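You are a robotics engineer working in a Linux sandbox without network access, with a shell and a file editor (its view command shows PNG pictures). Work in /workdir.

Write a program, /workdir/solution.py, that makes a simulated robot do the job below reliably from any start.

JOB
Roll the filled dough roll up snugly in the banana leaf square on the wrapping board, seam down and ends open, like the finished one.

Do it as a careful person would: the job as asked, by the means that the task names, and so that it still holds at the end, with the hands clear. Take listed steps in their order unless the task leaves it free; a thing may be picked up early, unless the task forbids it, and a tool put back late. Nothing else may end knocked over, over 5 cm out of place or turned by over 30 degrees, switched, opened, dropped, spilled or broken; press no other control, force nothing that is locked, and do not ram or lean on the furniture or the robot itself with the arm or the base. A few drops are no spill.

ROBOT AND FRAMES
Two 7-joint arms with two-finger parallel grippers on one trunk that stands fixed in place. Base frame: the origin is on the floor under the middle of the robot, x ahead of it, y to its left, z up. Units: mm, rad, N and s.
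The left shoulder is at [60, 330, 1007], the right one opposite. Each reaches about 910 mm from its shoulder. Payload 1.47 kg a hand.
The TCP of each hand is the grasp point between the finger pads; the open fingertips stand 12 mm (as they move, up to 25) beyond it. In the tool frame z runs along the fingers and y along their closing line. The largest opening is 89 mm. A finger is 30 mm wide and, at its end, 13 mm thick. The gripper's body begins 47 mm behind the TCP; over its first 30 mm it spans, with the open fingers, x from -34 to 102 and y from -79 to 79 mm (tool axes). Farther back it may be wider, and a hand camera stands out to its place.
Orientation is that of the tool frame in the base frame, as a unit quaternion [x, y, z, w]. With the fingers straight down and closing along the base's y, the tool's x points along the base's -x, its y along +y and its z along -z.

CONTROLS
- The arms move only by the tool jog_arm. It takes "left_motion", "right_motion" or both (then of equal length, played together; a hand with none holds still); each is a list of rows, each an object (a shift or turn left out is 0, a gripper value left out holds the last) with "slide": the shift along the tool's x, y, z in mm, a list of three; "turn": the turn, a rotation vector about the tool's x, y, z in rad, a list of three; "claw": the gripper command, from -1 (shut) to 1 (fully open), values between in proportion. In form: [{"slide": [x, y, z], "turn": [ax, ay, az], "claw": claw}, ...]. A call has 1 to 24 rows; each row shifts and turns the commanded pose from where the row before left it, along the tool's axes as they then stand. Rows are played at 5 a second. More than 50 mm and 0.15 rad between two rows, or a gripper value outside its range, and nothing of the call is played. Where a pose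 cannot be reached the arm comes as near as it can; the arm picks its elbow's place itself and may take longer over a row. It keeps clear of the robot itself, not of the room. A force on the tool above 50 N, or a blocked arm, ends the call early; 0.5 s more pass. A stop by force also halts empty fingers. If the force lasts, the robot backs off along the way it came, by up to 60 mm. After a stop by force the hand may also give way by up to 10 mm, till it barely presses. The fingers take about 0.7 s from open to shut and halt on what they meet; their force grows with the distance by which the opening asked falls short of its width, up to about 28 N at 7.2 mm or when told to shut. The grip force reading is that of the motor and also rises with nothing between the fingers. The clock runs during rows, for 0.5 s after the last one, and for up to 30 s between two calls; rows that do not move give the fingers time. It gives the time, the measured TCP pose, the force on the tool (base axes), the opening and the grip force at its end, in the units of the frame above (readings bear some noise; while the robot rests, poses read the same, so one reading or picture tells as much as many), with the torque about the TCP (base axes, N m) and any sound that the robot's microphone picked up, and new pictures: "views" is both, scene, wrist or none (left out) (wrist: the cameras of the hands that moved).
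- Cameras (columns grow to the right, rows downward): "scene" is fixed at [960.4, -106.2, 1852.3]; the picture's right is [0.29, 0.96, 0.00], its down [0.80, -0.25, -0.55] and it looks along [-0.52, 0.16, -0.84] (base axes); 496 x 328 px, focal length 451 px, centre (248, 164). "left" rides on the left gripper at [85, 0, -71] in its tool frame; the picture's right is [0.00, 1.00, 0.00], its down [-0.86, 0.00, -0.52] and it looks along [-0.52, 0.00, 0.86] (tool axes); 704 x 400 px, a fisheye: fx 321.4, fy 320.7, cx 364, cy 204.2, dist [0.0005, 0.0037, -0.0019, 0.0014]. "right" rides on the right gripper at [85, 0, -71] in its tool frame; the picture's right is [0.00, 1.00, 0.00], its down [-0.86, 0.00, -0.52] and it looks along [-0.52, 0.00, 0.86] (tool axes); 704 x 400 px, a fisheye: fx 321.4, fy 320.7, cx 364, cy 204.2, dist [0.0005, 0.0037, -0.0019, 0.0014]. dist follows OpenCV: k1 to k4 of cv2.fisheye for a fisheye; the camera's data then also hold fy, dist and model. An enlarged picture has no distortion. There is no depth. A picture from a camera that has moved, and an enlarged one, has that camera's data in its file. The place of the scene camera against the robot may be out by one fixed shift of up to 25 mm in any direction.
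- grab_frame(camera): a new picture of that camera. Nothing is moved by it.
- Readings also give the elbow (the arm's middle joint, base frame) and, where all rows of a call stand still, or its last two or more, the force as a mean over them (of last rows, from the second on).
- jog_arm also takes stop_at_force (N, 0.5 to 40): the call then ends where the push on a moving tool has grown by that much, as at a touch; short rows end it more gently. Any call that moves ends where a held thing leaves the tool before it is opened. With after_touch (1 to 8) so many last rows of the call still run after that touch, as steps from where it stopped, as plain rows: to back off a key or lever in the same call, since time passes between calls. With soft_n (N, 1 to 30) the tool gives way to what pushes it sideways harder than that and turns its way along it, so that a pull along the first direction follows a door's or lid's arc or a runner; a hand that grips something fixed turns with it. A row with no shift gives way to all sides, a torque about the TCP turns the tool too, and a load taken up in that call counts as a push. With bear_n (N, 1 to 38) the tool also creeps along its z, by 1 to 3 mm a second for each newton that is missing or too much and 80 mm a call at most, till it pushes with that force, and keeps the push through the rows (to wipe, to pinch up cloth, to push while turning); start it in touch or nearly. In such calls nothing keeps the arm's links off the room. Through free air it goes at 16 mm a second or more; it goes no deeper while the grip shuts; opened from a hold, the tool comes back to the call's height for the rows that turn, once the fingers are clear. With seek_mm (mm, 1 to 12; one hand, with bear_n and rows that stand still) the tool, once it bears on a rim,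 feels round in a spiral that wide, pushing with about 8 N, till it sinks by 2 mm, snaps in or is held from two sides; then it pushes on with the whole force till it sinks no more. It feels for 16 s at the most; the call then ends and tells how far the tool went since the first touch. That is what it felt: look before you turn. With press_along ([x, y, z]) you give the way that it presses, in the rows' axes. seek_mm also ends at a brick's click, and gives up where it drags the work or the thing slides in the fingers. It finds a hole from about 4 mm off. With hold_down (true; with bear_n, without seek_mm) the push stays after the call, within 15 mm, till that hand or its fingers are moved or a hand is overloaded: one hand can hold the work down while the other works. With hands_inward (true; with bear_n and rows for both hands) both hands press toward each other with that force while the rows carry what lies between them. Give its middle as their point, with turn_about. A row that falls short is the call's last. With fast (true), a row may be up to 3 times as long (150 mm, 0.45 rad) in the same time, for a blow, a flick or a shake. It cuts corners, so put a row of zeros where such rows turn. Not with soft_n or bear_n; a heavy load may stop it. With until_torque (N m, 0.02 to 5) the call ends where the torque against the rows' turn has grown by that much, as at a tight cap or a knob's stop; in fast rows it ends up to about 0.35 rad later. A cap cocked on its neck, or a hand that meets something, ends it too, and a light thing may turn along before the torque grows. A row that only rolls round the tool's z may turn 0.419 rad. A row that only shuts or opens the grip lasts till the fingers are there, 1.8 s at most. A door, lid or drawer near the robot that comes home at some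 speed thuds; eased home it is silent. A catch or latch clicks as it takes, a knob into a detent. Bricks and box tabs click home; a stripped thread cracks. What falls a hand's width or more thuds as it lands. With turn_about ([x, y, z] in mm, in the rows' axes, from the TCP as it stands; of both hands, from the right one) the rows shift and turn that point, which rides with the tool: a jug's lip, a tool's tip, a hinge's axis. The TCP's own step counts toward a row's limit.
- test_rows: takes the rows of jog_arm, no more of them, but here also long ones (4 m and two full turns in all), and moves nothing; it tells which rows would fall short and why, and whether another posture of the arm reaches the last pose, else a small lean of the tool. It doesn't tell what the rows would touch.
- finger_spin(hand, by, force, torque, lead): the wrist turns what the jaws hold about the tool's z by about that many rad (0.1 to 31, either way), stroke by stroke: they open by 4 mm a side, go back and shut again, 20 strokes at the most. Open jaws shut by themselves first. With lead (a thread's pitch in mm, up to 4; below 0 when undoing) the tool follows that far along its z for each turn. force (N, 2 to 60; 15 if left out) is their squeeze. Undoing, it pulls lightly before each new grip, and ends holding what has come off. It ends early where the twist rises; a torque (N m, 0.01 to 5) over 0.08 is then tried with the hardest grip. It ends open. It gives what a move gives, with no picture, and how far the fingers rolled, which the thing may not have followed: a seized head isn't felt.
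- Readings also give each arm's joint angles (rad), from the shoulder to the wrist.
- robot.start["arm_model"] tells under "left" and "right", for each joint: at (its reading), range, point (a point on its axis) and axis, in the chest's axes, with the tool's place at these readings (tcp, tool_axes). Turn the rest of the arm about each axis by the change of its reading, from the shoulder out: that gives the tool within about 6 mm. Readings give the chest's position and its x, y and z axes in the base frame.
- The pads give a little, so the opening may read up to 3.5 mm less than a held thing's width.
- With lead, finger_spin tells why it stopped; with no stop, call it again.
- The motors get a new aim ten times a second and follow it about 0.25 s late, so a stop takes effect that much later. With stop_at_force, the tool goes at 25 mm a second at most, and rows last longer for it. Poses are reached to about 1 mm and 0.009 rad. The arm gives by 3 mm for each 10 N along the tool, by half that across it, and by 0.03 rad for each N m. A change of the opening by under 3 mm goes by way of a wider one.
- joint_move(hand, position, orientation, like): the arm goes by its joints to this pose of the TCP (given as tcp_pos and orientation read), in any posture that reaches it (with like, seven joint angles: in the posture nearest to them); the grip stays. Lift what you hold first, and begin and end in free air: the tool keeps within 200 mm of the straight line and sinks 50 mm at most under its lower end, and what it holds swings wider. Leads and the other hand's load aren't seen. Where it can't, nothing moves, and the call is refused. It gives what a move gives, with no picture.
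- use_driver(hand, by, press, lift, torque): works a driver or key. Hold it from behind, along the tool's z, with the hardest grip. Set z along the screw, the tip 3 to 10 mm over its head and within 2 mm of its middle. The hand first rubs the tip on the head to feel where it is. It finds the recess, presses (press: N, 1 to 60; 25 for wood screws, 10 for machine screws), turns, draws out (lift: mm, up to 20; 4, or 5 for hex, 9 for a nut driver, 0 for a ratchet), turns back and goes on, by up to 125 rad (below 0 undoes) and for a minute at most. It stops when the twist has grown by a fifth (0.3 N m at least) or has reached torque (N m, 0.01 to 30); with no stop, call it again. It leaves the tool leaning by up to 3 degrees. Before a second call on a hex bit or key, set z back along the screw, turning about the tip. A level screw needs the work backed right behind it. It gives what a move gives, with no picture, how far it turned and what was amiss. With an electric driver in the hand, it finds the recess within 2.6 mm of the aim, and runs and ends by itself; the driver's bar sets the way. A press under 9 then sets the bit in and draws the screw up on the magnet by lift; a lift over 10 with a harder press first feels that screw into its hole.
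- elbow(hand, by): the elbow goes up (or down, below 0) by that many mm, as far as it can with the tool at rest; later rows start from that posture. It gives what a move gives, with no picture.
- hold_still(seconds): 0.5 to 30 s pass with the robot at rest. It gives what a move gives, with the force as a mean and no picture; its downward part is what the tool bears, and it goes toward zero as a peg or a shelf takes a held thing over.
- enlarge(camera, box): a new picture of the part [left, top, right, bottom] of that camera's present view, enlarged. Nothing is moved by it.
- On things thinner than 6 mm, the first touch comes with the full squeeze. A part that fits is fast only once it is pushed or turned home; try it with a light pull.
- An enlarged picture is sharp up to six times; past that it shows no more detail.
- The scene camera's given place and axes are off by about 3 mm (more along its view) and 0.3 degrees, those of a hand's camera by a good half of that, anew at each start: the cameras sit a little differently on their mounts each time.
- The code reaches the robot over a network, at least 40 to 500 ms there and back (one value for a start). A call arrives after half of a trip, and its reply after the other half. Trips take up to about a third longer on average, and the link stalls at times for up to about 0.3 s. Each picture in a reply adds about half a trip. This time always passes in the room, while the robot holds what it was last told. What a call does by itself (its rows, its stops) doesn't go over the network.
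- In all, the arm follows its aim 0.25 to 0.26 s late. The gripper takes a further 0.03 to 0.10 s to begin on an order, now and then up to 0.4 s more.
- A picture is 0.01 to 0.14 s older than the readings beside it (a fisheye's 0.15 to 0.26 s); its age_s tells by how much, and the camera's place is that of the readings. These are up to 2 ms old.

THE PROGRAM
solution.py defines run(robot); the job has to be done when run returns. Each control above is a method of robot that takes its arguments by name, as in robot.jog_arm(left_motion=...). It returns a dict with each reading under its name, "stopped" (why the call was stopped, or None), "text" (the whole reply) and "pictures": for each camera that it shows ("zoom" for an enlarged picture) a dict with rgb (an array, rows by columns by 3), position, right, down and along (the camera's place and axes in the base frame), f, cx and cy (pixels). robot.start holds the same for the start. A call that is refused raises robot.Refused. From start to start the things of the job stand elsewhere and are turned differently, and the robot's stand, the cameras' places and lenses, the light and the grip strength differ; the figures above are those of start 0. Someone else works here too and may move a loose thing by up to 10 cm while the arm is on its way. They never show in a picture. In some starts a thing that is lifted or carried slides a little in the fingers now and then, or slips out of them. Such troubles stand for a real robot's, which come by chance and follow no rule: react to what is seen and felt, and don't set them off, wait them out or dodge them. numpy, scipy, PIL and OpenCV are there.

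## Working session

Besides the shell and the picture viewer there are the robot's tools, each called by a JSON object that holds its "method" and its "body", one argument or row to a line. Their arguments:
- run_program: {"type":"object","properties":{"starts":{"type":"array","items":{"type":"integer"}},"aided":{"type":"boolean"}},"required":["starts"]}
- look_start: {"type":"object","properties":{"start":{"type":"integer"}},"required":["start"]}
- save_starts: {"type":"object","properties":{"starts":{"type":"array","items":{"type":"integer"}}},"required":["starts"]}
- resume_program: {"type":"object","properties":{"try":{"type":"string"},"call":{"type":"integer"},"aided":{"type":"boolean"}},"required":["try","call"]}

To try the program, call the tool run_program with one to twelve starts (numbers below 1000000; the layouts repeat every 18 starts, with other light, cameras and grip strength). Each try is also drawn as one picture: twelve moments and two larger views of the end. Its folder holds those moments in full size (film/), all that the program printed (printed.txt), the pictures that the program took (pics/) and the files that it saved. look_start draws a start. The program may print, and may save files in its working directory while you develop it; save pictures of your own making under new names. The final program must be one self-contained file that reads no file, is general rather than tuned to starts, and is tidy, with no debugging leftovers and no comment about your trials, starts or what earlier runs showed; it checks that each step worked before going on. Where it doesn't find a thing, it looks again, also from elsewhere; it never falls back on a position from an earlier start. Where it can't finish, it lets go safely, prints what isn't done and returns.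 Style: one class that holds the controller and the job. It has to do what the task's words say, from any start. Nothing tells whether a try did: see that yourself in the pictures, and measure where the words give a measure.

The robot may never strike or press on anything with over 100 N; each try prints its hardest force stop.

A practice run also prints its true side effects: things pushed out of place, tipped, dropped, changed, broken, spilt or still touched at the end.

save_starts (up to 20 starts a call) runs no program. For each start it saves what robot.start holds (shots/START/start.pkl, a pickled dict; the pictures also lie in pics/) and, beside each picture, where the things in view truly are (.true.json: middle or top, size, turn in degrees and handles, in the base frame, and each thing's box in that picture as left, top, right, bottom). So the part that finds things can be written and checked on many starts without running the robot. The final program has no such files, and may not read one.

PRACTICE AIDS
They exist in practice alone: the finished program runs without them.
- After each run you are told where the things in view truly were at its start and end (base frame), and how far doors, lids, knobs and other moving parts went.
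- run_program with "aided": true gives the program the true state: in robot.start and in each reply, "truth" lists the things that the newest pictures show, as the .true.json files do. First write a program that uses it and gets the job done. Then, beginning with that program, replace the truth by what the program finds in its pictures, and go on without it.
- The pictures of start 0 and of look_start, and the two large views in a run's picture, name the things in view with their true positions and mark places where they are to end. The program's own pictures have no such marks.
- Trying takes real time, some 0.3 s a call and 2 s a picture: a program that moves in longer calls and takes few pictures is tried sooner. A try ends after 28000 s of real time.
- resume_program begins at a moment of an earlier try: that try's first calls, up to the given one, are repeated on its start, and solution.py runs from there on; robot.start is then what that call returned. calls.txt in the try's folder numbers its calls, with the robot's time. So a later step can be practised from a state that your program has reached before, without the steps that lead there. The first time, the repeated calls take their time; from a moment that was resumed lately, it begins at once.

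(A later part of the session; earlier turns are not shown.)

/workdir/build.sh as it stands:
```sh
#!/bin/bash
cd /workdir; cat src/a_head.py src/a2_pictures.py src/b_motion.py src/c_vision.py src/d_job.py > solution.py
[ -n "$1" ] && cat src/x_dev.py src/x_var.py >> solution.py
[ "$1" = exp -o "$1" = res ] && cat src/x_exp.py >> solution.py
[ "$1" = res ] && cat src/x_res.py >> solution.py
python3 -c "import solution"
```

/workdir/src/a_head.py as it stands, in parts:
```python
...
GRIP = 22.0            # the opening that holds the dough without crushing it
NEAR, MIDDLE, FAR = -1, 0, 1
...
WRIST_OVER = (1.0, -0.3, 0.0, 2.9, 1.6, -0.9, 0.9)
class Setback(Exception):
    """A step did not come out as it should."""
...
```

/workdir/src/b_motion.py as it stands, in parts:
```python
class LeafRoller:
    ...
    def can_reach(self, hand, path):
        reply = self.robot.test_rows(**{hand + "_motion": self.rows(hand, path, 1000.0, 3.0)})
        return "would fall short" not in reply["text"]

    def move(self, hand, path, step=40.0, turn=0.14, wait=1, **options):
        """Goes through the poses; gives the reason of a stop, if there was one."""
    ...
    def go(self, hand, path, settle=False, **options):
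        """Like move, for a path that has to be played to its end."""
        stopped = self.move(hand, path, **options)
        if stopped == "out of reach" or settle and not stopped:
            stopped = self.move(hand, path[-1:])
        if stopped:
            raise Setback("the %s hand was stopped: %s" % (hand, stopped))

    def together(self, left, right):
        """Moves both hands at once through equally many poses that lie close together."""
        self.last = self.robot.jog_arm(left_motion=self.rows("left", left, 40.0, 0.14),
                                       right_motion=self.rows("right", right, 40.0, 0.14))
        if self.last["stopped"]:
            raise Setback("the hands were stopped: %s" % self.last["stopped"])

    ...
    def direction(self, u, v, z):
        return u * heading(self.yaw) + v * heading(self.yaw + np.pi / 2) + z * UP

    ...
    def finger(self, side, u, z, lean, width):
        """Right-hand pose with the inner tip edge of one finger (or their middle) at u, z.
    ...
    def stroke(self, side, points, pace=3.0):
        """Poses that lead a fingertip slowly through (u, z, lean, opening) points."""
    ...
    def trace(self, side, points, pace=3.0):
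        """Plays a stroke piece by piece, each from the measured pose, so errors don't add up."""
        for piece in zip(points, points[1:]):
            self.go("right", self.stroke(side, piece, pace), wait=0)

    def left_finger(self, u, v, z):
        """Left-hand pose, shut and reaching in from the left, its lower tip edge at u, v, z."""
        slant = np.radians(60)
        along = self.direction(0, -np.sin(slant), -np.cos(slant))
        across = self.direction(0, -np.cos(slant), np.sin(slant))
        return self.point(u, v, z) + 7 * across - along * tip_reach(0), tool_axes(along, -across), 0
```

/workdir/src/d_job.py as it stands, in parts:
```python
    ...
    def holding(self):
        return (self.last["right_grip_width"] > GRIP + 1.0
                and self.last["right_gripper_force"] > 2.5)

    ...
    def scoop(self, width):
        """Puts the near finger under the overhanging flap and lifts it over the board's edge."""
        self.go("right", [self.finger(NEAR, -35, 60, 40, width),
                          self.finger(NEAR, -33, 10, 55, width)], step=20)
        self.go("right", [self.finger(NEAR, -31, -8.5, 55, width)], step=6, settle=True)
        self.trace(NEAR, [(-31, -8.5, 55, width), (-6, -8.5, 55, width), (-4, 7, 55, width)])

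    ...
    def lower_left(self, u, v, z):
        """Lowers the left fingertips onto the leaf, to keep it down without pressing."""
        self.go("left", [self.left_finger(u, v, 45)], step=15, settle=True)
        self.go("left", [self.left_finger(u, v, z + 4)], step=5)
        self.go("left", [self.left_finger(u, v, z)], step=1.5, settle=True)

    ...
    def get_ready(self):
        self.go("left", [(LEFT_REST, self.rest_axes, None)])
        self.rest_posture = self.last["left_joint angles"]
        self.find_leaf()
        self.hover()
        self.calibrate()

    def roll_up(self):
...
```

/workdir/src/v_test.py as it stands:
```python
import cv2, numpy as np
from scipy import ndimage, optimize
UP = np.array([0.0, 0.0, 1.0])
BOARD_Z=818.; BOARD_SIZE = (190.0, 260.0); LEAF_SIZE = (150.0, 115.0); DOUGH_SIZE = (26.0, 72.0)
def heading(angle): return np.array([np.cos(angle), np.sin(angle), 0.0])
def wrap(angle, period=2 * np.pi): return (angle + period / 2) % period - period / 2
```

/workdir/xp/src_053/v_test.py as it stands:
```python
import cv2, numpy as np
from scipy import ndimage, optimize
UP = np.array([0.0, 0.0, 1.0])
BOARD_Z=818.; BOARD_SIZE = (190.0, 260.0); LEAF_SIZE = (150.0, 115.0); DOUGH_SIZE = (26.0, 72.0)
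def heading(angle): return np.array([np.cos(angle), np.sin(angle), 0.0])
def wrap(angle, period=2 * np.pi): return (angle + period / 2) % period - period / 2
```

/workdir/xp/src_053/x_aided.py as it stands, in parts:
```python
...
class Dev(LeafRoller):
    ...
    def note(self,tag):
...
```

{"method": "run_program", "body": {
  "starts": [0,6,10,9,7,14,8,13,2,3,4,15],
  "aided": true
}}

```text
start 0: the program ran to its end; ended at 278 s after 147 calls; force stops 0; side effects: none; picture: runs/058_start0/film.png
truly, at the start (base frame, mm): banana leaf square middle [597.0, 21.0, 818.0]; filled dough roll middle [439.0, 258.0, 813.0], turned -118.0 degrees; blue saucer middle [428.0, 241.0, 808.0], turned 124.0 degrees; starch tub lid middle [658.0, 233.0, 897.0], turned 135.0 degrees; starch tub middle [658.0, 233.0, 850.0], turned 135.0 degrees; steel mixing bowl middle [580.0, 438.0, 845.0], turned 135.0 degrees; wrapping board middle [599.0, 23.0, 809.0], turned -45.0 degrees; bean tub lid middle [753.0, 350.0, 897.0], turned 135.0 degrees
truly, at the end (base frame, mm): banana leaf square middle [567.0, -4.0, 829.0]; filled dough roll middle [567.0, -4.0, 827.0], turned 135.0 degrees; wrapping board middle [599.0, 23.0, 809.0], turned -45.0 degrees; blue saucer middle [428.0, 241.0, 808.0], turned 124.0 degrees; starch tub lid middle [658.0, 233.0, 897.0], turned 135.0 degrees; starch tub middle [658.0, 233.0, 850.0], turned 135.0 degrees; finished leaf roll middle [746.0, -166.0, 815.0], turned -53.0 degrees; white saucer middle [746.0, -166.0, 808.0], turned 135.0 degrees; steel mixing bowl middle [580.0, 438.0, 845.0], turned 135.0 degrees; bean tub lid middle [753.0, 350.0, 897.0], turned 135.0 degrees; bean tub middle [753.0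, 350.0, 850.0], turned 135.0 degrees
variant {'V': 1}
cal [-0.  -0.1 -0. ]
kept c 71.8 A 59.8 (-21 -56 -2) (86 -59 11) (-19 58 -1) (87 57 9) top 31 D [71.9  0.9  9. ] y1 t6
let    t194 (55 -57 13) (118 -52 4) (50 58 11) (110 62 6) top 20 D [72.6  0.2  9. ] y2 t7
roll t233 c 51.5 w 35 (36 -58 10) (69 -58 14) (28 56 18) (70 61 5) top 25 D [54.2  1.7  9. ] y0 t1
roll t276 c 51.5 w 35 (35 -57 9) (70 -58 13) (28 56 17) (71 62 5) top 23 D [54.9  1.   9. ] y0 t1
DONE

start 6: the program ran to its end; ended at 287 s after 164 calls; force stops 0; side effects: none; picture: runs/058_start6/film.png
truly, at the start (base frame, mm): banana leaf square middle [628.0, -74.0, 818.0]; filled dough roll middle [356.0, 176.0, 808.0], turned -162.0 degrees; blue saucer middle [435.0, 74.0, 808.0], turned 135.0 degrees; wrapping board middle [630.0, -72.0, 809.0], turned -47.0 degrees; starch tub lid middle [693.0, 127.0, 897.0], turned 135.0 degrees; steel mixing bowl middle [615.0, 332.0, 845.0], turned 135.0 degrees; starch tub middle [693.0, 127.0, 850.0], turned 135.0 degrees; finished leaf roll middle [781.0, -272.0, 815.0], turned -53.0 degrees; white saucer middle [781.0, -272.0, 808.0], turned 135.0 degrees
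truly, at the end (base frame, mm): banana leaf square middle [601.0, -100.0, 829.0]; filled dough roll middle [599.0, -100.0, 827.0], turned 134.0 degrees; blue saucer middle [435.0, 74.0, 808.0], turned 135.0 degrees; wrapping board middle [630.0, -72.0, 809.0], turned -47.0 degrees; starch tub lid middle [693.0, 127.0, 897.0], turned 135.0 degrees; starch tub middle [693.0, 127.0, 850.0], turned 135.0 degrees; finished leaf roll middle [781.0, -272.0, 815.0], turned -53.0 degrees; white saucer middle [781.0, -272.0, 808.0], turned 135.0 degrees; steel mixing bowl middle [615.0, 332.0, 845.0], turned 135.0 degrees; bean tub lid middle [788.0, 244.0, 897.0], turned 135.0 degrees; bean tub middle [788.0, 244.0, 850.0], turned 135.0 degrees
variant {'V': 1}
cal [-1.2  0.3  0. ]
kept c 72.8 A 58.2 (-20 -59 -2) (87 -58 11) (-20 57 -2) (87 57 10) top 30 D [72.3  1.1  9. ] y1 t9
let    t206 (57 -57 15) (121 -52 2) (50 58 7) (112 63 4) top 19 D [72.3  1.1  9. ] y2 t8
roll t244 c 52.5 w 35 (40 -57 17) (69 -59 4) (31 56 3) (72 60 10) top 30 D [54.6  1.2  9. ] y1 t7
roll t287 c 54.0 w 36 (38 -57 15) (69 -58 4) (31 56 3) (72 60 10) top 27 D [54.6  1.2  9. ] y1 t6
DONE

start 10: the program ran to its end; ended at 232 s after 130 calls; force stops 0; side effects: none; picture: runs/058_start10/film.png
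truly, at the start (base frame, mm): banana leaf square middle [435.0, -150.0, 818.0]; filled dough roll middle [384.0, 150.0, 813.0], turned 57.0 degrees; wrapping board middle [438.0, -150.0, 809.0], turned -106.0 degrees; blue saucer middle [406.0, 137.0, 808.0], turned 89.0 degrees; finished leaf roll middle [410.0, -395.0, 815.0], turned -98.0 degrees; starch tub lid middle [630.0, -50.0, 897.0], turned 90.0 degrees; white saucer middle [410.0, -395.0, 808.0], turned 90.0 degrees; starch tub middle [630.0, -50.0, 850.0], turned 90.0 degrees
truly, at the end (base frame, mm): banana leaf square middle [394.0, -143.0, 829.0]; filled dough roll middle [394.0, -141.0, 827.0], turned -107.0 degrees; wrapping board middle [438.0, -150.0, 809.0], turned -106.0 degrees; blue saucer middle [406.0, 137.0, 808.0], turned 89.0 degrees; starch tub lid middle [630.0, -50.0, 897.0], turned 90.0 degrees; starch tub middle [630.0, -50.0, 850.0], turned 90.0 degrees; finished leaf roll middle [410.0, -395.0, 815.0], turned -98.0 degrees; white saucer middle [410.0, -395.0, 808.0], turned 90.0 degrees; bean tub lid middle [780.0, -35.0, 897.0], turned 90.0 degrees; bean tub middle [780.0, -35.0, 850.0], turned 90.0 degrees
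variant {'V': 1}
cal [-0.3  0.6  0. ]
kept c 73.1 A 59.3 (-21 -58 -2) (87 -63 11) (-16 57 -1) (89 52 4) top 33 D [73.8 -1.8  9. ] y0 t9
let    t155 (62 -66 19) (121 -52 3) (49 54 9) (108 62 9) top 21 D [73.8 -1.8  9. ] y0 t8
roll t191 c 51.5 w 36 (40 -66 19) (68 -64 9) (28 51 10) (69 57 12) top 27 D [52.3 -2.9  9. ] y-1 t11
roll t232 c 51.0 w 35 (34 -61 13) (68 -63 9) (28 52 10) (68 58 7) top 25 D [52. -2.  9.] y-1 t11
DONE

start 9: the program ran to its end; ended at 260 s after 138 calls; force stops 0; side effects: none; picture: runs/058_start9/film.png
truly, at the start (base frame, mm): banana leaf square middle [615.0, -148.0, 818.0]; filled dough roll middle [461.0, 132.0, 813.0], turned 16.0 degrees; blue saucer middle [468.0, 86.0, 808.0], turned 129.0 degrees; starch tub lid middle [693.0, 57.0, 897.0], turned 135.0 degrees; steel mixing bowl middle [615.0, 262.0, 845.0], turned 135.0 degrees; wrapping board middle [617.0, -146.0, 809.0], turned -47.0 degrees; starch tub middle [693.0, 57.0, 850.0], turned 135.0 degrees; bean tub lid middle [788.0, 173.0, 897.0], turned 135.0 degrees; bean tub middle [788.0, 173.0, 850.0], turned 135.0 degrees; soup spoon middle [760.0, 350.0, 809.0], turned 139.0 degrees
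truly, at the end (base frame, mm): banana leaf square middle [585.0, -174.0, 828.0]; filled dough roll middle [584.0, -175.0, 827.0], turned -47.0 degrees; wrapping board middle [617.0, -146.0, 809.0], turned -47.0 degrees; blue saucer middle [468.0, 86.0, 808.0], turned 129.0 degrees; starch tub lid middle [693.0, 57.0, 897.0], turned 135.0 degrees; starch tub middle [693.0, 57.0, 850.0], turned 135.0 degrees; finished leaf roll middle [781.0, -343.0, 815.0], turned -53.0 degrees; white saucer middle [781.0, -343.0, 808.0], turned 135.0 degrees; steel mixing bowl middle [615.0, 262.0, 845.0], turned 135.0 degrees; bean tub lid middle [788.0, 173.0, 897.0], turned 135.0 degrees; bean tub middle [788.0, 173.0, 850.0], turned 135.0 degrees
variant {'V': 1}
cal [-0.6  0.3  0. ]
nudged
kept c 74.9 A 53.7 (-22 -59 -3) (87 -58 9) (-24 56 -3) (92 57 8) top 33 D [74.7 -0.2  9. ] y1 t6
let    t178 (57 -59 10) (125 -57 0) (54 56 11) (124 57 0) top 19 D [75.4 -0.8  9. ] y1 t3
roll t217 c 50.0 w 33 (34 -58 8) (69 -59 9) (30 56 6) (68 55 8) top 28 D [52.8 -1.6  9. ] y0 t5
roll t259 c 50.5 w 34 (34 -58 8) (69 -59 9) (30 56 6) (68 56 8) top 27 D [52.1 -1.   9. ] y0 t5
DONE

start 7: the program ran to its end; ended at 199 s after 130 calls; force stops 0; side effects: none; picture: runs/058_start7/film.png
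truly, at the start (base frame, mm): banana leaf square middle [615.0, -92.0, 818.0]; filled dough roll middle [498.0, 108.0, 813.0], turned 114.0 degrees; blue saucer middle [455.0, 86.0, 808.0], turned 137.0 degrees; starch tub lid middle [693.0, 127.0, 897.0], turned 135.0 degrees; steel mixing bowl middle [615.0, 332.0, 845.0], turned 135.0 degrees; wrapping board middle [617.0, -90.0, 809.0], turned -42.0 degrees; starch tub middle [693.0, 127.0, 850.0], turned 135.0 degrees; bean tub lid middle [788.0, 244.0, 897.0], turned 135.0 degrees; bean tub middle [788.0, 244.0, 850.0], turned 135.0 degrees
truly, at the end (base frame, mm): banana leaf square middle [584.0, -125.0, 829.0]; filled dough roll middle [586.0, -127.0, 827.0], turned -38.0 degrees; blue saucer middle [455.0, 86.0, 808.0], turned 137.0 degrees; wrapping board middle [617.0, -90.0, 809.0], turned -42.0 degrees; finished leaf roll middle [781.0, -272.0, 815.0], turned -53.0 degrees; starch tub lid middle [693.0, 127.0, 897.0], turned 135.0 degrees; starch tub middle [693.0, 127.0, 850.0], turned 135.0 degrees; white saucer middle [781.0, -272.0, 808.0], turned 135.0 degrees; steel mixing bowl middle [615.0, 332.0, 845.0], turned 135.0 degrees; bean tub lid middle [788.0, 244.0, 897.0], turned 135.0 degrees; bean tub middle [788.0, 244.0, 850.0], turned 135.0 degrees
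variant {'V': 2}
cal [-0.6 -0.3  0. ]
nudged
kept c 73.4 A 59.5 (-19 -57 -1) (85 -59 6) (-17 57 0) (89 55 3) top 32 D [73.1 -1.7  9. ] y1 t7
let    t162 (51 -59 13) (112 -53 19) (46 56 14) (101 62 24) top 24 D [74.5 -1.8  9. ] y2 t6
roll t198 c 49.5 w 51 (27 -59 9) (82 -49 2) (13 55 5) (67 65 7) top 24 D [46.2 -1.6  9. ] y4 t6
SETBACK the roll has come open

start 14: the program ran to its end; ended at 250 s after 140 calls; force stops 0; side effects: none; picture: runs/058_start14/film.png
truly, at the start (base frame, mm): banana leaf square middle [666.0, -33.0, 818.0]; filled dough roll middle [390.0, 218.0, 808.0], turned -123.0 degrees; blue saucer middle [441.0, 132.0, 808.0], turned 121.0 degrees; steel mixing bowl middle [651.0, 368.0, 845.0], turned 135.0 degrees; starch tub lid middle [728.0, 163.0, 897.0], turned 135.0 degrees; starch tub middle [728.0, 163.0, 850.0], turned 135.0 degrees
truly, at the end (base frame, mm): banana leaf square middle [629.0, -61.0, 831.0]; filled dough roll middle [631.0, -62.0, 827.0], turned 131.0 degrees; wrapping board middle [668.0, -32.0, 809.0], turned -52.0 degrees; blue saucer middle [442.0, 139.0, 808.0], turned 129.0 degrees; starch tub lid middle [728.0, 163.0, 897.0], turned 135.0 degrees; starch tub middle [728.0, 163.0, 850.0], turned 135.0 degrees; finished leaf roll middle [817.0, -237.0, 815.0], turned -53.0 degrees; white saucer middle [817.0, -237.0, 808.0], turned 135.0 degrees; steel mixing bowl middle [651.0, 368.0, 845.0], turned 135.0 degrees; bean tub lid middle [824.0, 279.0, 897.0], turned 135.0 degrees; bean tub middle [824.0, 279.0, 850.0], turned 135.0 degrees
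variant {'V': 2}
cal [-1.1  0.8  0. ]
kept c 72.5 A 61.8 (-19 -55 -2) (86 -60 10) (-14 60 -1) (89 56 5) top 29 D [73.9 -0.8  9. ] y0 t2
let    t206 (53 -59 13) (111 -52 18) (43 55 12) (98 62 20) top 20 D [75.5 -2.   9. ] y2 t1
roll t248 c 51.0 w 49 (34 -59 13) (85 -45 17) (15 54 6) (62 68 10) top 28 D [49.7 -0.8  9. ] y3 t3
SETBACK the roll has come open

start 8: the program ran to its end; ended at 321 s after 157 calls; force stops 0; side effects: none; picture: runs/058_start8/film.png
truly, at the start (base frame, mm): banana leaf square middle [445.0, -141.0, 818.0]; filled dough roll middle [481.0, 163.0, 813.0], turned -176.0 degrees; wrapping board middle [448.0, -142.0, 809.0], turned -94.0 degrees; blue saucer middle [494.0, 120.0, 808.0], turned 111.0 degrees; finished leaf roll middle [410.0, -395.0, 815.0], turned -98.0 degrees; white saucer middle [410.0, -395.0, 808.0], turned 90.0 degrees; starch tub lid middle [630.0, -50.0, 897.0], turned 90.0 degrees; starch tub middle [630.0, -50.0, 850.0], turned 90.0 degrees
truly, at the end (base frame, mm): banana leaf square middle [398.0, -137.0, 830.0]; filled dough roll middle [398.0, -138.0, 827.0], turned 89.0 degrees; wrapping board middle [448.0, -142.0, 809.0], turned -94.0 degrees; blue saucer middle [494.0, 120.0, 808.0], turned 111.0 degrees; starch tub lid middle [630.0, -50.0, 897.0], turned 90.0 degrees; starch tub middle [630.0, -50.0, 850.0], turned 90.0 degrees; finished leaf roll middle [410.0, -395.0, 815.0], turned -98.0 degrees; white saucer middle [410.0, -395.0, 808.0], turned 90.0 degrees; steel mixing bowl middle [720.0, 150.0, 845.0], turned 90.0 degrees; bean tub lid middle [780.0, -35.0, 897.0], turned 90.0 degrees; bean tub middle [780.0, -35.0, 850.0], turned 90.0 degrees
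variant {'V': 2}
cal [-1.   0.7  0. ]
nudged
kept c 72.4 A 59.0 (-21 -58 -1) (87 -60 10) (-18 57 -1) (87 55 4) top 31 D [73.  -2.1  9. ] y1 t7
let    t230 (57 -60 12) (118 -51 9) (45 54 10) (103 63 13) top 19 D [73.  -2.1  9. ] y3 t5
roll t275 c 45.0 w 43 (33 -59 9) (65 -57 13) (15 53 6) (62 62 11) top 28 D [46.8  0.2  9. ] y3 t10
roll t319 c 45.0 w 43 (33 -58 9) (64 -57 13) (15 54 6) (63 62 10) top 27 D [46.8  0.2  9. ] y3 t9
DONE

start 13: the program ran to its end; ended at 230 s after 131 calls; force stops 0; side effects: none; picture: runs/058_start13/film.png
truly, at the start (base frame, mm): banana leaf square middle [607.0, -158.0, 818.0]; filled dough roll middle [445.0, 24.0, 813.0], turned 174.0 degrees; blue saucer middle [440.0, 69.0, 808.0], turned 112.0 degrees; starch tub lid middle [693.0, 57.0, 897.0], turned 135.0 degrees; steel mixing bowl middle [615.0, 262.0, 845.0], turned 135.0 degrees; starch tub middle [693.0, 57.0, 850.0], turned 135.0 degrees; wrapping board middle [609.0, -156.0, 809.0], turned -51.0 degrees
truly, at the end (base frame, mm): banana leaf square middle [568.0, -187.0, 834.0]; filled dough roll middle [568.0, -187.0, 827.0], turned 133.0 degrees; wrapping board middle [623.0, -143.0, 809.0], turned -50.0 degrees; blue saucer middle [440.0, 69.0, 808.0], turned 112.0 degrees; starch tub lid middle [693.0, 57.0, 897.0], turned 135.0 degrees; starch tub middle [693.0, 57.0, 850.0], turned 135.0 degrees; finished leaf roll middle [781.0, -343.0, 815.0], turned -53.0 degrees; white saucer middle [781.0, -343.0, 808.0], turned 135.0 degrees; steel mixing bowl middle [615.0, 262.0, 845.0], turned 135.0 degrees; bean tub lid middle [788.0, 173.0, 897.0], turned 135.0 degrees; bean tub middle [788.0, 173.0, 850.0], turned 135.0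 degrees
variant {'V': 2}
cal [-0.7 -0.2  0. ]
nudged
kept c 73.0 A 58.1 (-19 -58 -1) (87 -59 10) (-20 57 -1) (85 56 5) top 31 D [72.7 -0.4  9. ] y1 t7
let    t188 (62 -61 15) (121 -45 18) (35 50 6) (90 65 21) top 21 D [74.1 -0.3  9. ] y12 t6
roll t229 c 47.0 w 55 (40 -57 18) (78 -46 21) (9 51 11) (60 67 31) top 36 D [44.8  1.6  9. ] y4 t3
SETBACK the roll has come open

start 2: the program ran to its end; ended at 310 s after 136 calls; force stops 0; side effects: none; picture: runs/058_start2/film.png
truly, at the start (base frame, mm): banana leaf square middle [638.0, -140.0, 818.0]; filled dough roll middle [450.0, 54.0, 813.0], turned -1.0 degrees; blue saucer middle [448.0, 83.0, 808.0], turned 145.0 degrees; wrapping board middle [640.0, -138.0, 809.0], turned -45.0 degrees; starch tub lid middle [728.0, 92.0, 897.0], turned 135.0 degrees; steel mixing bowl middle [651.0, 297.0, 845.0], turned 135.0 degrees
truly, at the end (base frame, mm): banana leaf square middle [610.0, -170.0, 829.0]; filled dough roll middle [610.0, -170.0, 827.0], turned -44.0 degrees; wrapping board middle [640.0, -138.0, 809.0], turned -45.0 degrees; blue saucer middle [448.0, 83.0, 808.0], turned 145.0 degrees; finished leaf roll middle [817.0, -308.0, 815.0], turned -53.0 degrees; white saucer middle [817.0, -308.0, 808.0], turned 135.0 degrees; starch tub lid middle [728.0, 92.0, 897.0], turned 135.0 degrees; starch tub middle [728.0, 92.0, 850.0], turned 135.0 degrees; steel mixing bowl middle [651.0, 297.0, 845.0], turned 135.0 degrees; bean tub lid middle [824.0, 209.0, 897.0], turned 135.0 degrees; bean tub middle [824.0, 209.0, 850.0], turned 135.0 degrees
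variant {'V': 3}
cal [-2.2 -0.3  0. ]
kept c 73.6 A 58.3 (-20 -57 -1) (84 -61 13) (-16 57 -1) (90 53 9) top 32 D [73. -2.  9.] y0 t8
let    t220 (56 -60 14) (118 -53 6) (49 55 10) (108 62 8) top 21 D [73. -2.  9.] y0 t7
roll t263 c 51.0 w 40 (34 -60 9) (67 -62 15) (26 52 7) (70 59 6) top 28 D [52.5 -2.7  9. ] y1 t14
roll t308 c 51.0 w 40 (31 -59 8) (67 -62 13) (26 54 7) (71 60 7) top 26 D [51.8 -2.   9. ] y1 t10
DONE

start 3: the program ran to its end; ended at 281 s after 135 calls; force stops 0; side effects: none; picture: runs/058_start3/film.png
truly, at the start (base frame, mm): banana leaf square middle [662.0, -61.0, 818.0]; filled dough roll middle [514.0, 119.0, 813.0], turned 112.0 degrees; blue saucer middle [489.0, 130.0, 808.0], turned 115.0 degrees; wrapping board middle [664.0, -59.0, 809.0], turned -44.0 degrees; starch tub lid middle [728.0, 163.0, 897.0], turned 135.0 degrees
truly, at the end (base frame, mm): banana leaf square middle [634.0, -89.0, 829.0]; filled dough roll middle [633.0, -89.0, 827.0], turned -43.0 degrees; wrapping board middle [664.0, -59.0, 809.0], turned -44.0 degrees; blue saucer middle [489.0, 130.0, 808.0], turned 115.0 degrees; finished leaf roll middle [817.0, -237.0, 815.0], turned -53.0 degrees; starch tub lid middle [728.0, 163.0, 897.0], turned 135.0 degrees; starch tub middle [728.0, 163.0, 850.0], turned 135.0 degrees; white saucer middle [817.0, -237.0, 808.0], turned 135.0 degrees; steel mixing bowl middle [651.0, 368.0, 845.0], turned 135.0 degrees; bean tub lid middle [824.0, 279.0, 897.0], turned 135.0 degrees; bean tub middle [824.0, 279.0, 850.0], turned 135.0 degrees
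variant {'V': 3}
cal [ 0.5 -0.9 -0. ]
kept c 71.2 A 57.6 (-23 -57 -3) (85 -59 12) (-21 58 -2) (85 56 4) top 27 D [69.6 -0.4  9. ] y1 t7
let    t198 (49 -59 7) (111 -59 6) (49 56 7) (111 56 6) top 19 D [69.6 -0.4  9. ] y2 t6
roll t237 c 53.0 w 34 (36 -58 13) (72 -59 5) (32 55 10) (71 57 10) top 28 D [55.4 -0.1  9. ] y2 t8
roll t280 c 51.5 w 34 (34 -57 5) (71 -58 7) (31 57 7) (70 57 11) top 27 D [53.3  0.6  9. ] y1 t10
DONE

start 4: the program ran to its end; ended at 271 s after 135 calls; force stops 0; side effects: none; picture: runs/058_start4/film.png
truly, at the start (base frame, mm): banana leaf square middle [636.0, -62.0, 818.0]; filled dough roll middle [520.0, 202.0, 808.0], turned 119.0 degrees; blue saucer middle [449.0, 140.0, 808.0], turned 139.0 degrees; wrapping board middle [638.0, -59.0, 809.0], turned -44.0 degrees; starch tub lid middle [728.0, 163.0, 897.0], turned 135.0 degrees; steel mixing bowl middle [651.0, 368.0, 845.0], turned 135.0 degrees
truly, at the end (base frame, mm): banana leaf square middle [608.0, -94.0, 829.0]; filled dough roll middle [608.0, -92.0, 827.0], turned -43.0 degrees; wrapping board middle [638.0, -59.0, 809.0], turned -44.0 degrees; blue saucer middle [446.0, 150.0, 808.0], turned 129.0 degrees; finished leaf roll middle [817.0, -237.0, 815.0], turned -53.0 degrees; starch tub lid middle [728.0, 163.0, 897.0], turned 135.0 degrees; white saucer middle [817.0, -237.0, 808.0], turned 135.0 degrees; starch tub middle [728.0, 163.0, 850.0], turned 135.0 degrees; steel mixing bowl middle [651.0, 368.0, 845.0], turned 135.0 degrees; bean tub lid middle [824.0, 279.0, 897.0], turned 135.0 degrees; bean tub middle [824.0, 279.0, 850.0], turned 135.0 degrees
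variant {'V': 3}
cal [1.  1.5 0. ]
kept c 72.7 A 59.8 (-18 -61 -1) (86 -61 7) (-18 54 -1) (88 54 10) top 32 D [73.6 -2.   9. ] y1 t6
let    t191 (56 -62 11) (116 -56 8) (48 54 11) (107 58 8) top 20 D [73.6 -2.   9. ] y2 t6
roll t228 c 50.5 w 36 (37 -61 12) (69 -61 13) (26 52 9) (66 58 11) top 29 D [53.1 -2.4  9. ] y0 t7
roll t270 c 50.0 w 36 (36 -61 11) (69 -61 12) (25 52 9) (65 58 11) top 26 D [52.4 -1.7  9. ] y1 t7
DONE

start 15: the program ran to its end; ended at 284 s after 149 calls; force stops 0; side effects: none; picture: runs/058_start15/film.png
truly, at the start (base frame, mm): banana leaf square middle [614.0, -174.0, 818.0]; filled dough roll middle [342.0, 28.0, 808.0], turned 63.0 degrees; starch tub lid middle [693.0, 57.0, 897.0], turned 135.0 degrees; blue saucer middle [435.0, 4.0, 808.0], turned 135.0 degrees; starch tub middle [693.0, 57.0, 850.0], turned 135.0 degrees; steel mixing bowl middle [615.0, 262.0, 845.0], turned 135.0 degrees; wrapping board middle [616.0, -172.0, 809.0], turned -42.0 degrees; bean tub lid middle [788.0, 173.0, 897.0], turned 135.0 degrees
truly, at the end (base frame, mm): banana leaf square middle [584.0, -203.0, 828.0]; filled dough roll middle [587.0, -204.0, 827.0], turned -42.0 degrees; blue saucer middle [428.0, -4.0, 808.0], turned 128.0 degrees; wrapping board middle [616.0, -172.0, 809.0], turned -42.0 degrees; finished leaf roll middle [781.0, -343.0, 815.0], turned -53.0 degrees; white saucer middle [781.0, -343.0, 808.0], turned 135.0 degrees; starch tub lid middle [693.0, 57.0, 897.0], turned 135.0 degrees; starch tub middle [693.0, 57.0, 850.0], turned 135.0 degrees; steel mixing bowl middle [615.0, 262.0, 845.0], turned 135.0 degrees; bean tub lid middle [788.0, 173.0, 897.0], turned 135.0 degrees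; bean tub middle [788.0, 173.0, 850.0], turned 135.0 degrees
variant {'V': 3}
cal [ 0.4  1.1 -0. ]
   hold? False 21.9 0.0 None t 45.6
The dough is not in the hand; looking for it again.
kept c 72.9 A 60.1 (-23 -50 -1) (85 -59 10) (-12 65 0) (90 56 8) top 30 D [73.3 -2.3  9. ] y0 t3
let    t204 (60 -60 15) (122 -49 5) (53 59 9) (111 66 12) top 18 D [74.  -1.6  9. ] y0 t3
roll t242 c 49.5 w 35 (34 -57 8) (66 -59 14) (29 57 10) (69 62 9) top 23 D [52.1 -1.3  9. ] y0 t3
roll t284 c 49.5 w 35 (32 -57 8) (67 -59 13) (29 57 11) (68 62 9) top 21 D [52.8 -2.   9. ] y0 t2
DONE
```

```bash
cd /workdir; python3 pv.py '058*' overh,peak,down,let,left,roll
```

```text
(no output)
```

View /workdir/m.png

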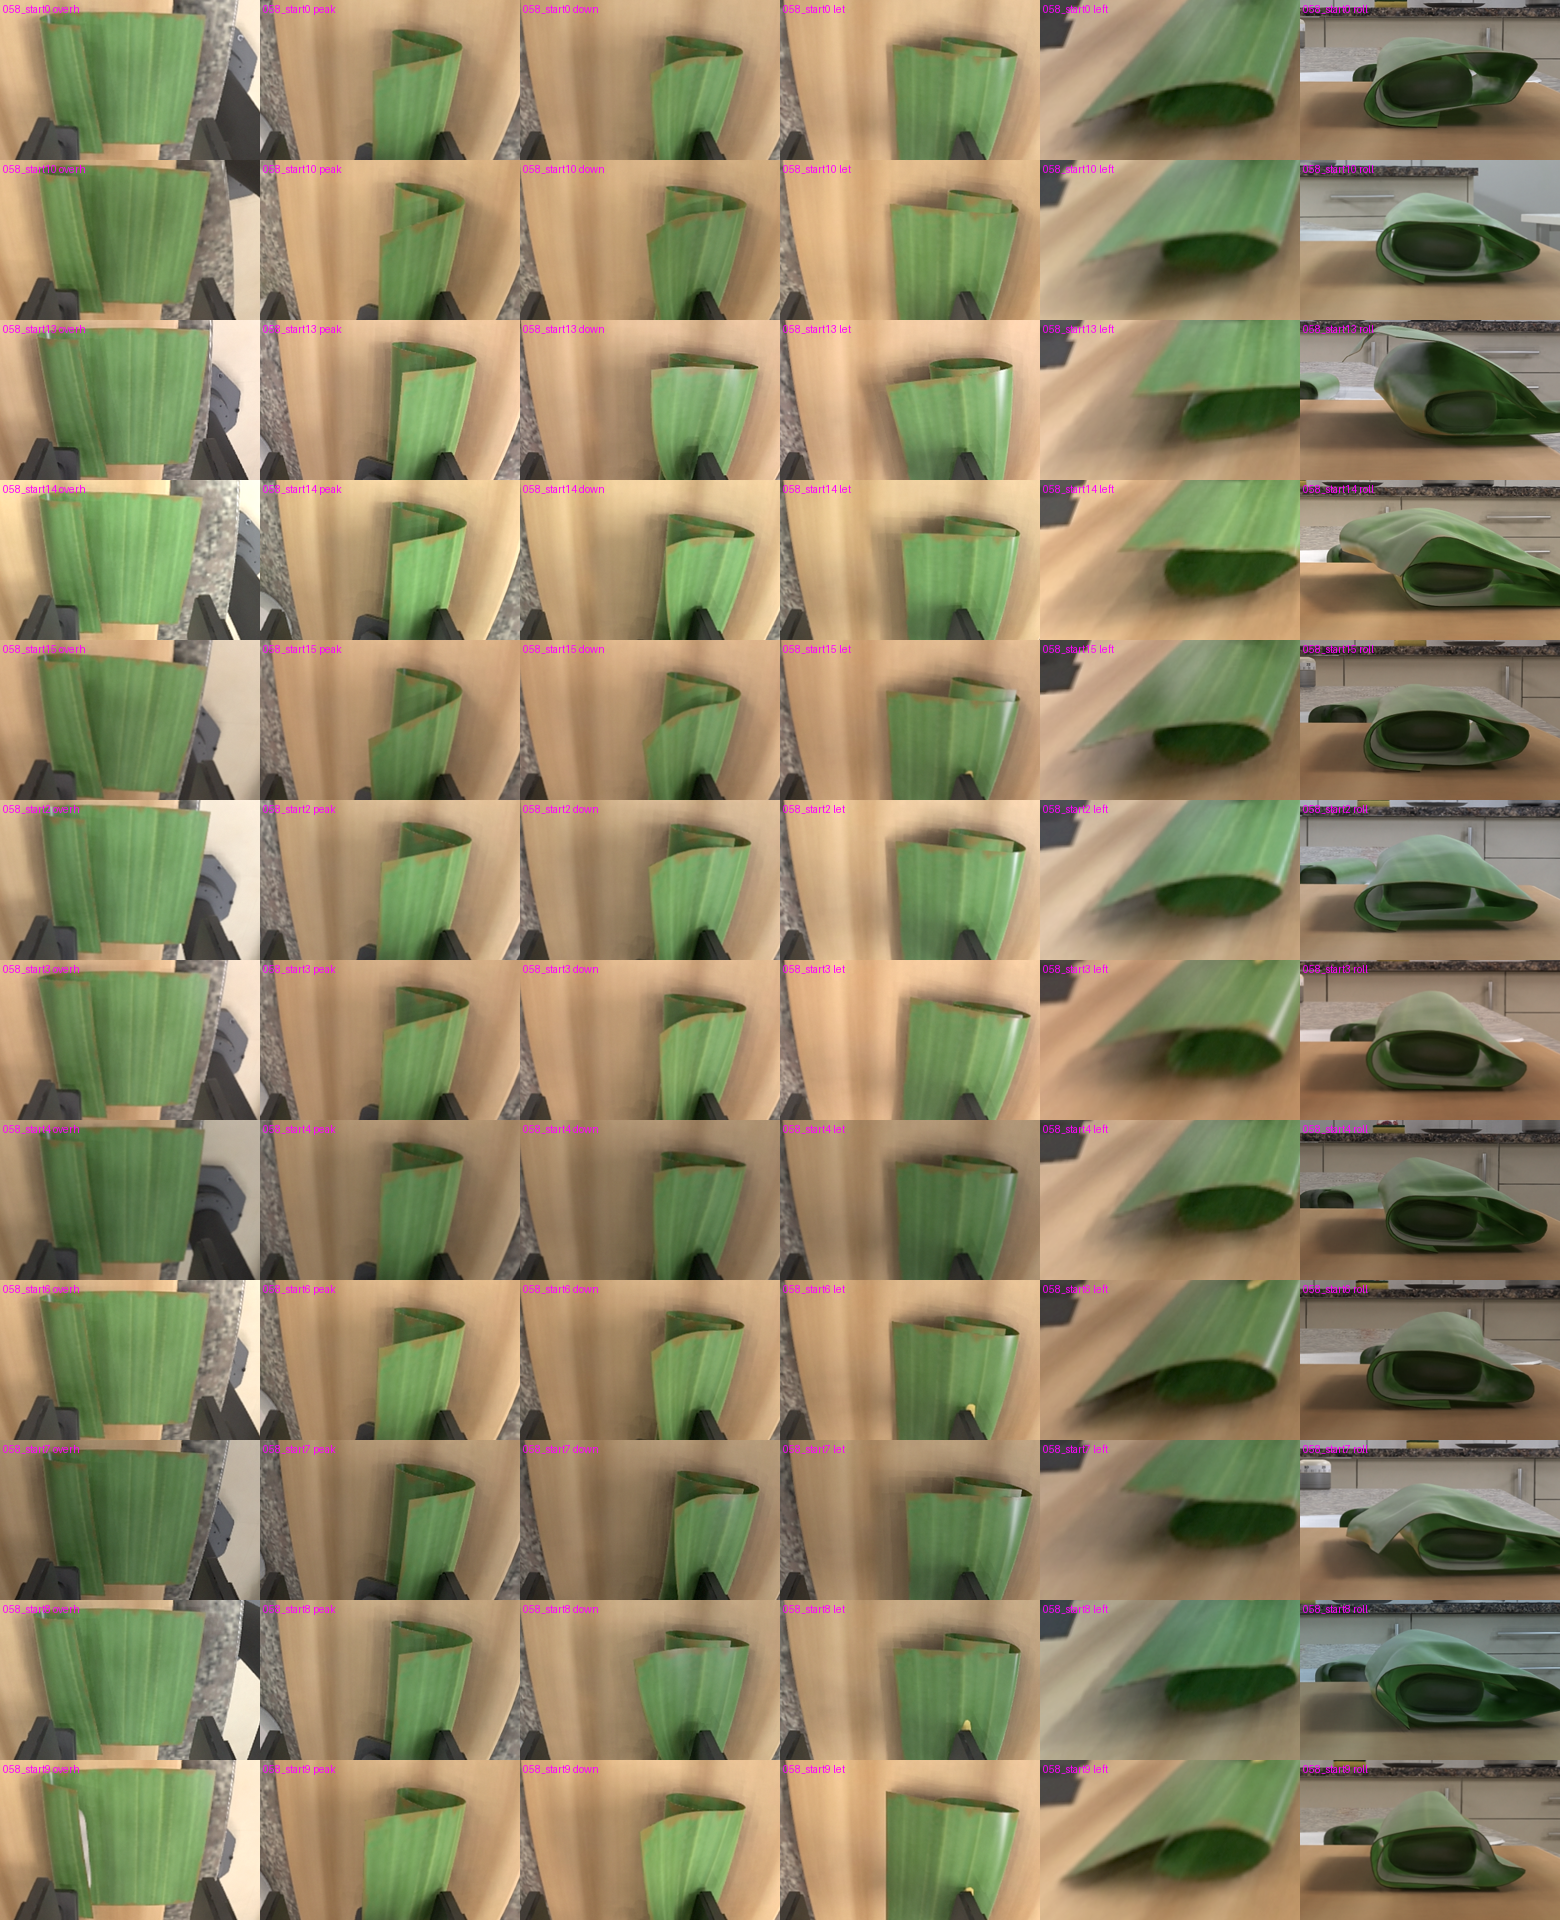

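```bash
cd /workdir; grep -ln -i twist e*.py xp/* xp/*/* runs/*/solution.py 2>/dev/null | head -40; for f in $(grep -l -i "def twist\|TWIST\|'twist'" e*.py xp/*.py runs/*/solution.py 2>/dev/null | tail -2); do echo == $f; grep -n -A14 "def twist\|TWIST\|'twist'" $f | cut -c1-220 | head -60; done
```

```text
xp/src_053/b_motion.py
runs/034_start0/solution.py
runs/034_start8/solution.py
runs/035_start0/solution.py
runs/035_start8/solution.py
runs/036_start8/solution.py
runs/037_start0/solution.py
runs/037_start10/solution.py
runs/038_start10/solution.py
runs/038_start3/solution.py
runs/039_start3/solution.py
runs/039_start6/solution.py
runs/040_start3/solution.py
runs/040_start6/solution.py
runs/041_start6/solution.py
runs/042_start6/solution.py
runs/043_start6/solution.py
runs/044_start6/solution.py
runs/045_start0/solution.py
runs/045_start10/solution.py
runs/045_start13/solution.py
runs/045_start17/solution.py
runs/045_start3/solution.py
runs/045_start6/solution.py
runs/046_start0/solution.py
runs/046_start1/solution.py
runs/046_start10/solution.py
runs/046_start12/solution.py
runs/046_start17/solution.py
runs/046_start3/solution.py
runs/046_start6/solution.py
runs/046_start7/solution.py
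runs/047_start0/solution.py
runs/047_start1/solution.py
runs/047_start10/solution.py
runs/047_start12/solution.py
runs/047_start3/solution.py
runs/047_start6/solution.py
runs/047_start7/solution.py
runs/048_start0/solution.py
== runs/058_start8/solution.py
== runs/058_start9/solution.py
```

```bash
cd /workdir; for r in 034_start0 035_start0 036_start8 037_start0 040_start3 044_start6 045_start0 047_start0 048_start0; do echo == $r; grep -n -i twist runs/$r/solution.py | grep -v "rotvec\|norm(twist\|twist / count" | cut -c1-260; done; grep -h "def " runs/04[5-9]_start0/solution.py runs/05[0-2]_start*/solution.py | sort | uniq -c | sort -rn | awk '{print $3}' | cut -d'(' -f1 | sort -u | tr '\n' ' '
```

```text
== 034_start0
== 035_start0
== 036_start8
== 037_start0
== 040_start3
== 044_start6
== 045_start0
== 047_start0
== 048_start0
__init__ bring_left can_reach carry direction dough_u draw_tight find_board finger fold_short_flap go grip_roll half_turn heading holding lay_dough lay_out left_finger let_set local locate_dough look_at_leaf move nearest_spin note pick_dough pin point pose press_left raise_short_flap rest_left roll_long_flap rows run scoop set_on_seam setboard setleaf side_view slide_leaf snap stroke survey swing tip_reach to tool_axes trace truth unit upright watch work wrap 
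```

```bash
cd /workdir; cat > src/x_exp.py <<'E'
ARCS={1:[(-49,9,55),(-41,21,45),(-31,30,35),(-20,33,25),(-12,30,20),(-7,23,18)],
      2:[(-47,9,55),(-39,20.5,45),(-29,28,35),(-19,30.5,25),(-12,28,20),(-7,23,18)]}
class Dev(Dev):
    def swing(self,hand,goals,posture):
        for g in goals:
            try: self.last=self.robot.joint_move(hand=hand,position=g[0].tolist(),like=list(posture),orientation=Rotation.from_matrix(g[1]).as_quat().tolist()); return
            except self.robot.Refused as e:
                if hand=='right': print('   refused',str(e)[:250])
        raise Setback('no way '+hand)
    def pair(self,a,b,n):
        P=np.linspace(a,b,n+1)[1:]
        self.together([self.left_finger(*p[3:]) for p in P],[self.finger(NEAR,*p[:3],80) for p in P])
    def roll_long_flap(self, c, short_flap):
        L=self.left_finger
        self.aside = 0.0
        self.go("right", [self.finger(NEAR, -35, 90, 10, 80)])
        if not self.can_reach("right", [self.finger(NEAR, -33, 10, 55, 80), self.finger(NEAR, -31, -8.5, 55, 80)]):
            G=[]
            for u,v,z in ((-35,0,90),(-35,0,130),(-35,-60,130),(-70,-60,130),(0,-100,170),(-70,-120,200)):
                p,R,w=self.finger(NEAR,u,z,40,80); G.append((p+self.direction(0,v,0),R,w))
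            self.swing("right", G, WRIST_OVER)
        self.scoop(80)
        P=[(-4,7,55,80)]+[(c+u,z,l,80) for u,z,l in ARCS[V]]
        self.trace(NEAR,P)
        if R_==0:
            self.pair(P[-1][:3]+(c+10,19,19.5),(c-1,20,15,c+10,40,19.5),6)
            self.go('left',[L(c+10,68,24),L(c+25,95,50)],step=8)
            self.trace(NEAR,[(c-1,20,15,80),(c+1,21.5,15,80),(c+8,21,15,80)])
        else:
            self.pair(P[-1][:3]+(c+10,19,19.5),(c-5,22,15,c+12,64,20.5),6)
            self.go('left',[L(c+25,95,50)],step=20)
            self.trace(NEAR,[(c-5,22,15,80),(c+3,22,15,80),(c+8,21,15,80)])
        self.note('left','left',True); self.note('let')
    def grip_roll(self, c):
        c-=.5
        self.go("left", [self.left_finger(c, 80, 60)], step=20, wait=0)
        self.lower_left(c, 27, 19.5)
        self.go("right", [self.finger(NEAR, c + 7, 45, 15, 80), self.finger(NEAR, c - 33, 36, 22, 58)], step=10)
        self.go("right", [self.finger(NEAR, c - 33, 12, 22, 58)], step=6, settle=True)
        w=24.5 if G==2 else 27
        P=[(c-33,12,22,58),(c-32,5,22,58),(c-22,5,22,41),(c-w/2,5,22,w),(c-w/2,5,22,w)]
        self.move('right',self.stroke(NEAR,P)); self.note('hump',quiet=True)
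        self.move('right',self.stroke(NEAR,[P[-1],(c-w/2,6,0,w)],2)); 
        print('  tw',self.last['right_grip_width'],self.last['right_gripper_force'],self.last['right_ft_force'])
        if G==3:
            self.last=self.robot.hold_still(seconds=8)
            self.move('right',self.stroke(NEAR,[(c-w/2,6,0,w),(c-16,6,0,36),(c-15,5,22,36),(c-13,5,22,26),(c-13,5,22,26),(c-13,6,0,26)],2))
        self.move('right',[self.finger(MIDDLE,c,6,0,GRIP)],wait=2)
        if not self.holding():
            raise Setback("the fingers missed the roll")
        self.go("left", [self.left_finger(c, 30, 24), self.left_finger(c, 130, 100)], step=45, wait=0)
        self.note('grip')
    def work(self):
        try: self.get_ready(); self.roll_up(); print('DONE')
        except Setback as e: print('SETBACK',e)
    def survey(self): return LeafRoller.survey(self)
E
cat > src/x_var.py <<'E'
VARIANTS={s:dict(V=v[0],R_=v[1],G=v[2]) for s,v in {0:(2,0,1),6:(2,0,2),10:(2,0,3),7:(2,1,1),14:(2,1,2),13:(2,1,3), 1:(1,1,1),5:(1,1,2),8:(1,1,3),11:(1,0,1),12:(1,0,2),17:(1,0,3)}.items()}
E
./build.sh exp
```

```text
(no output)
```

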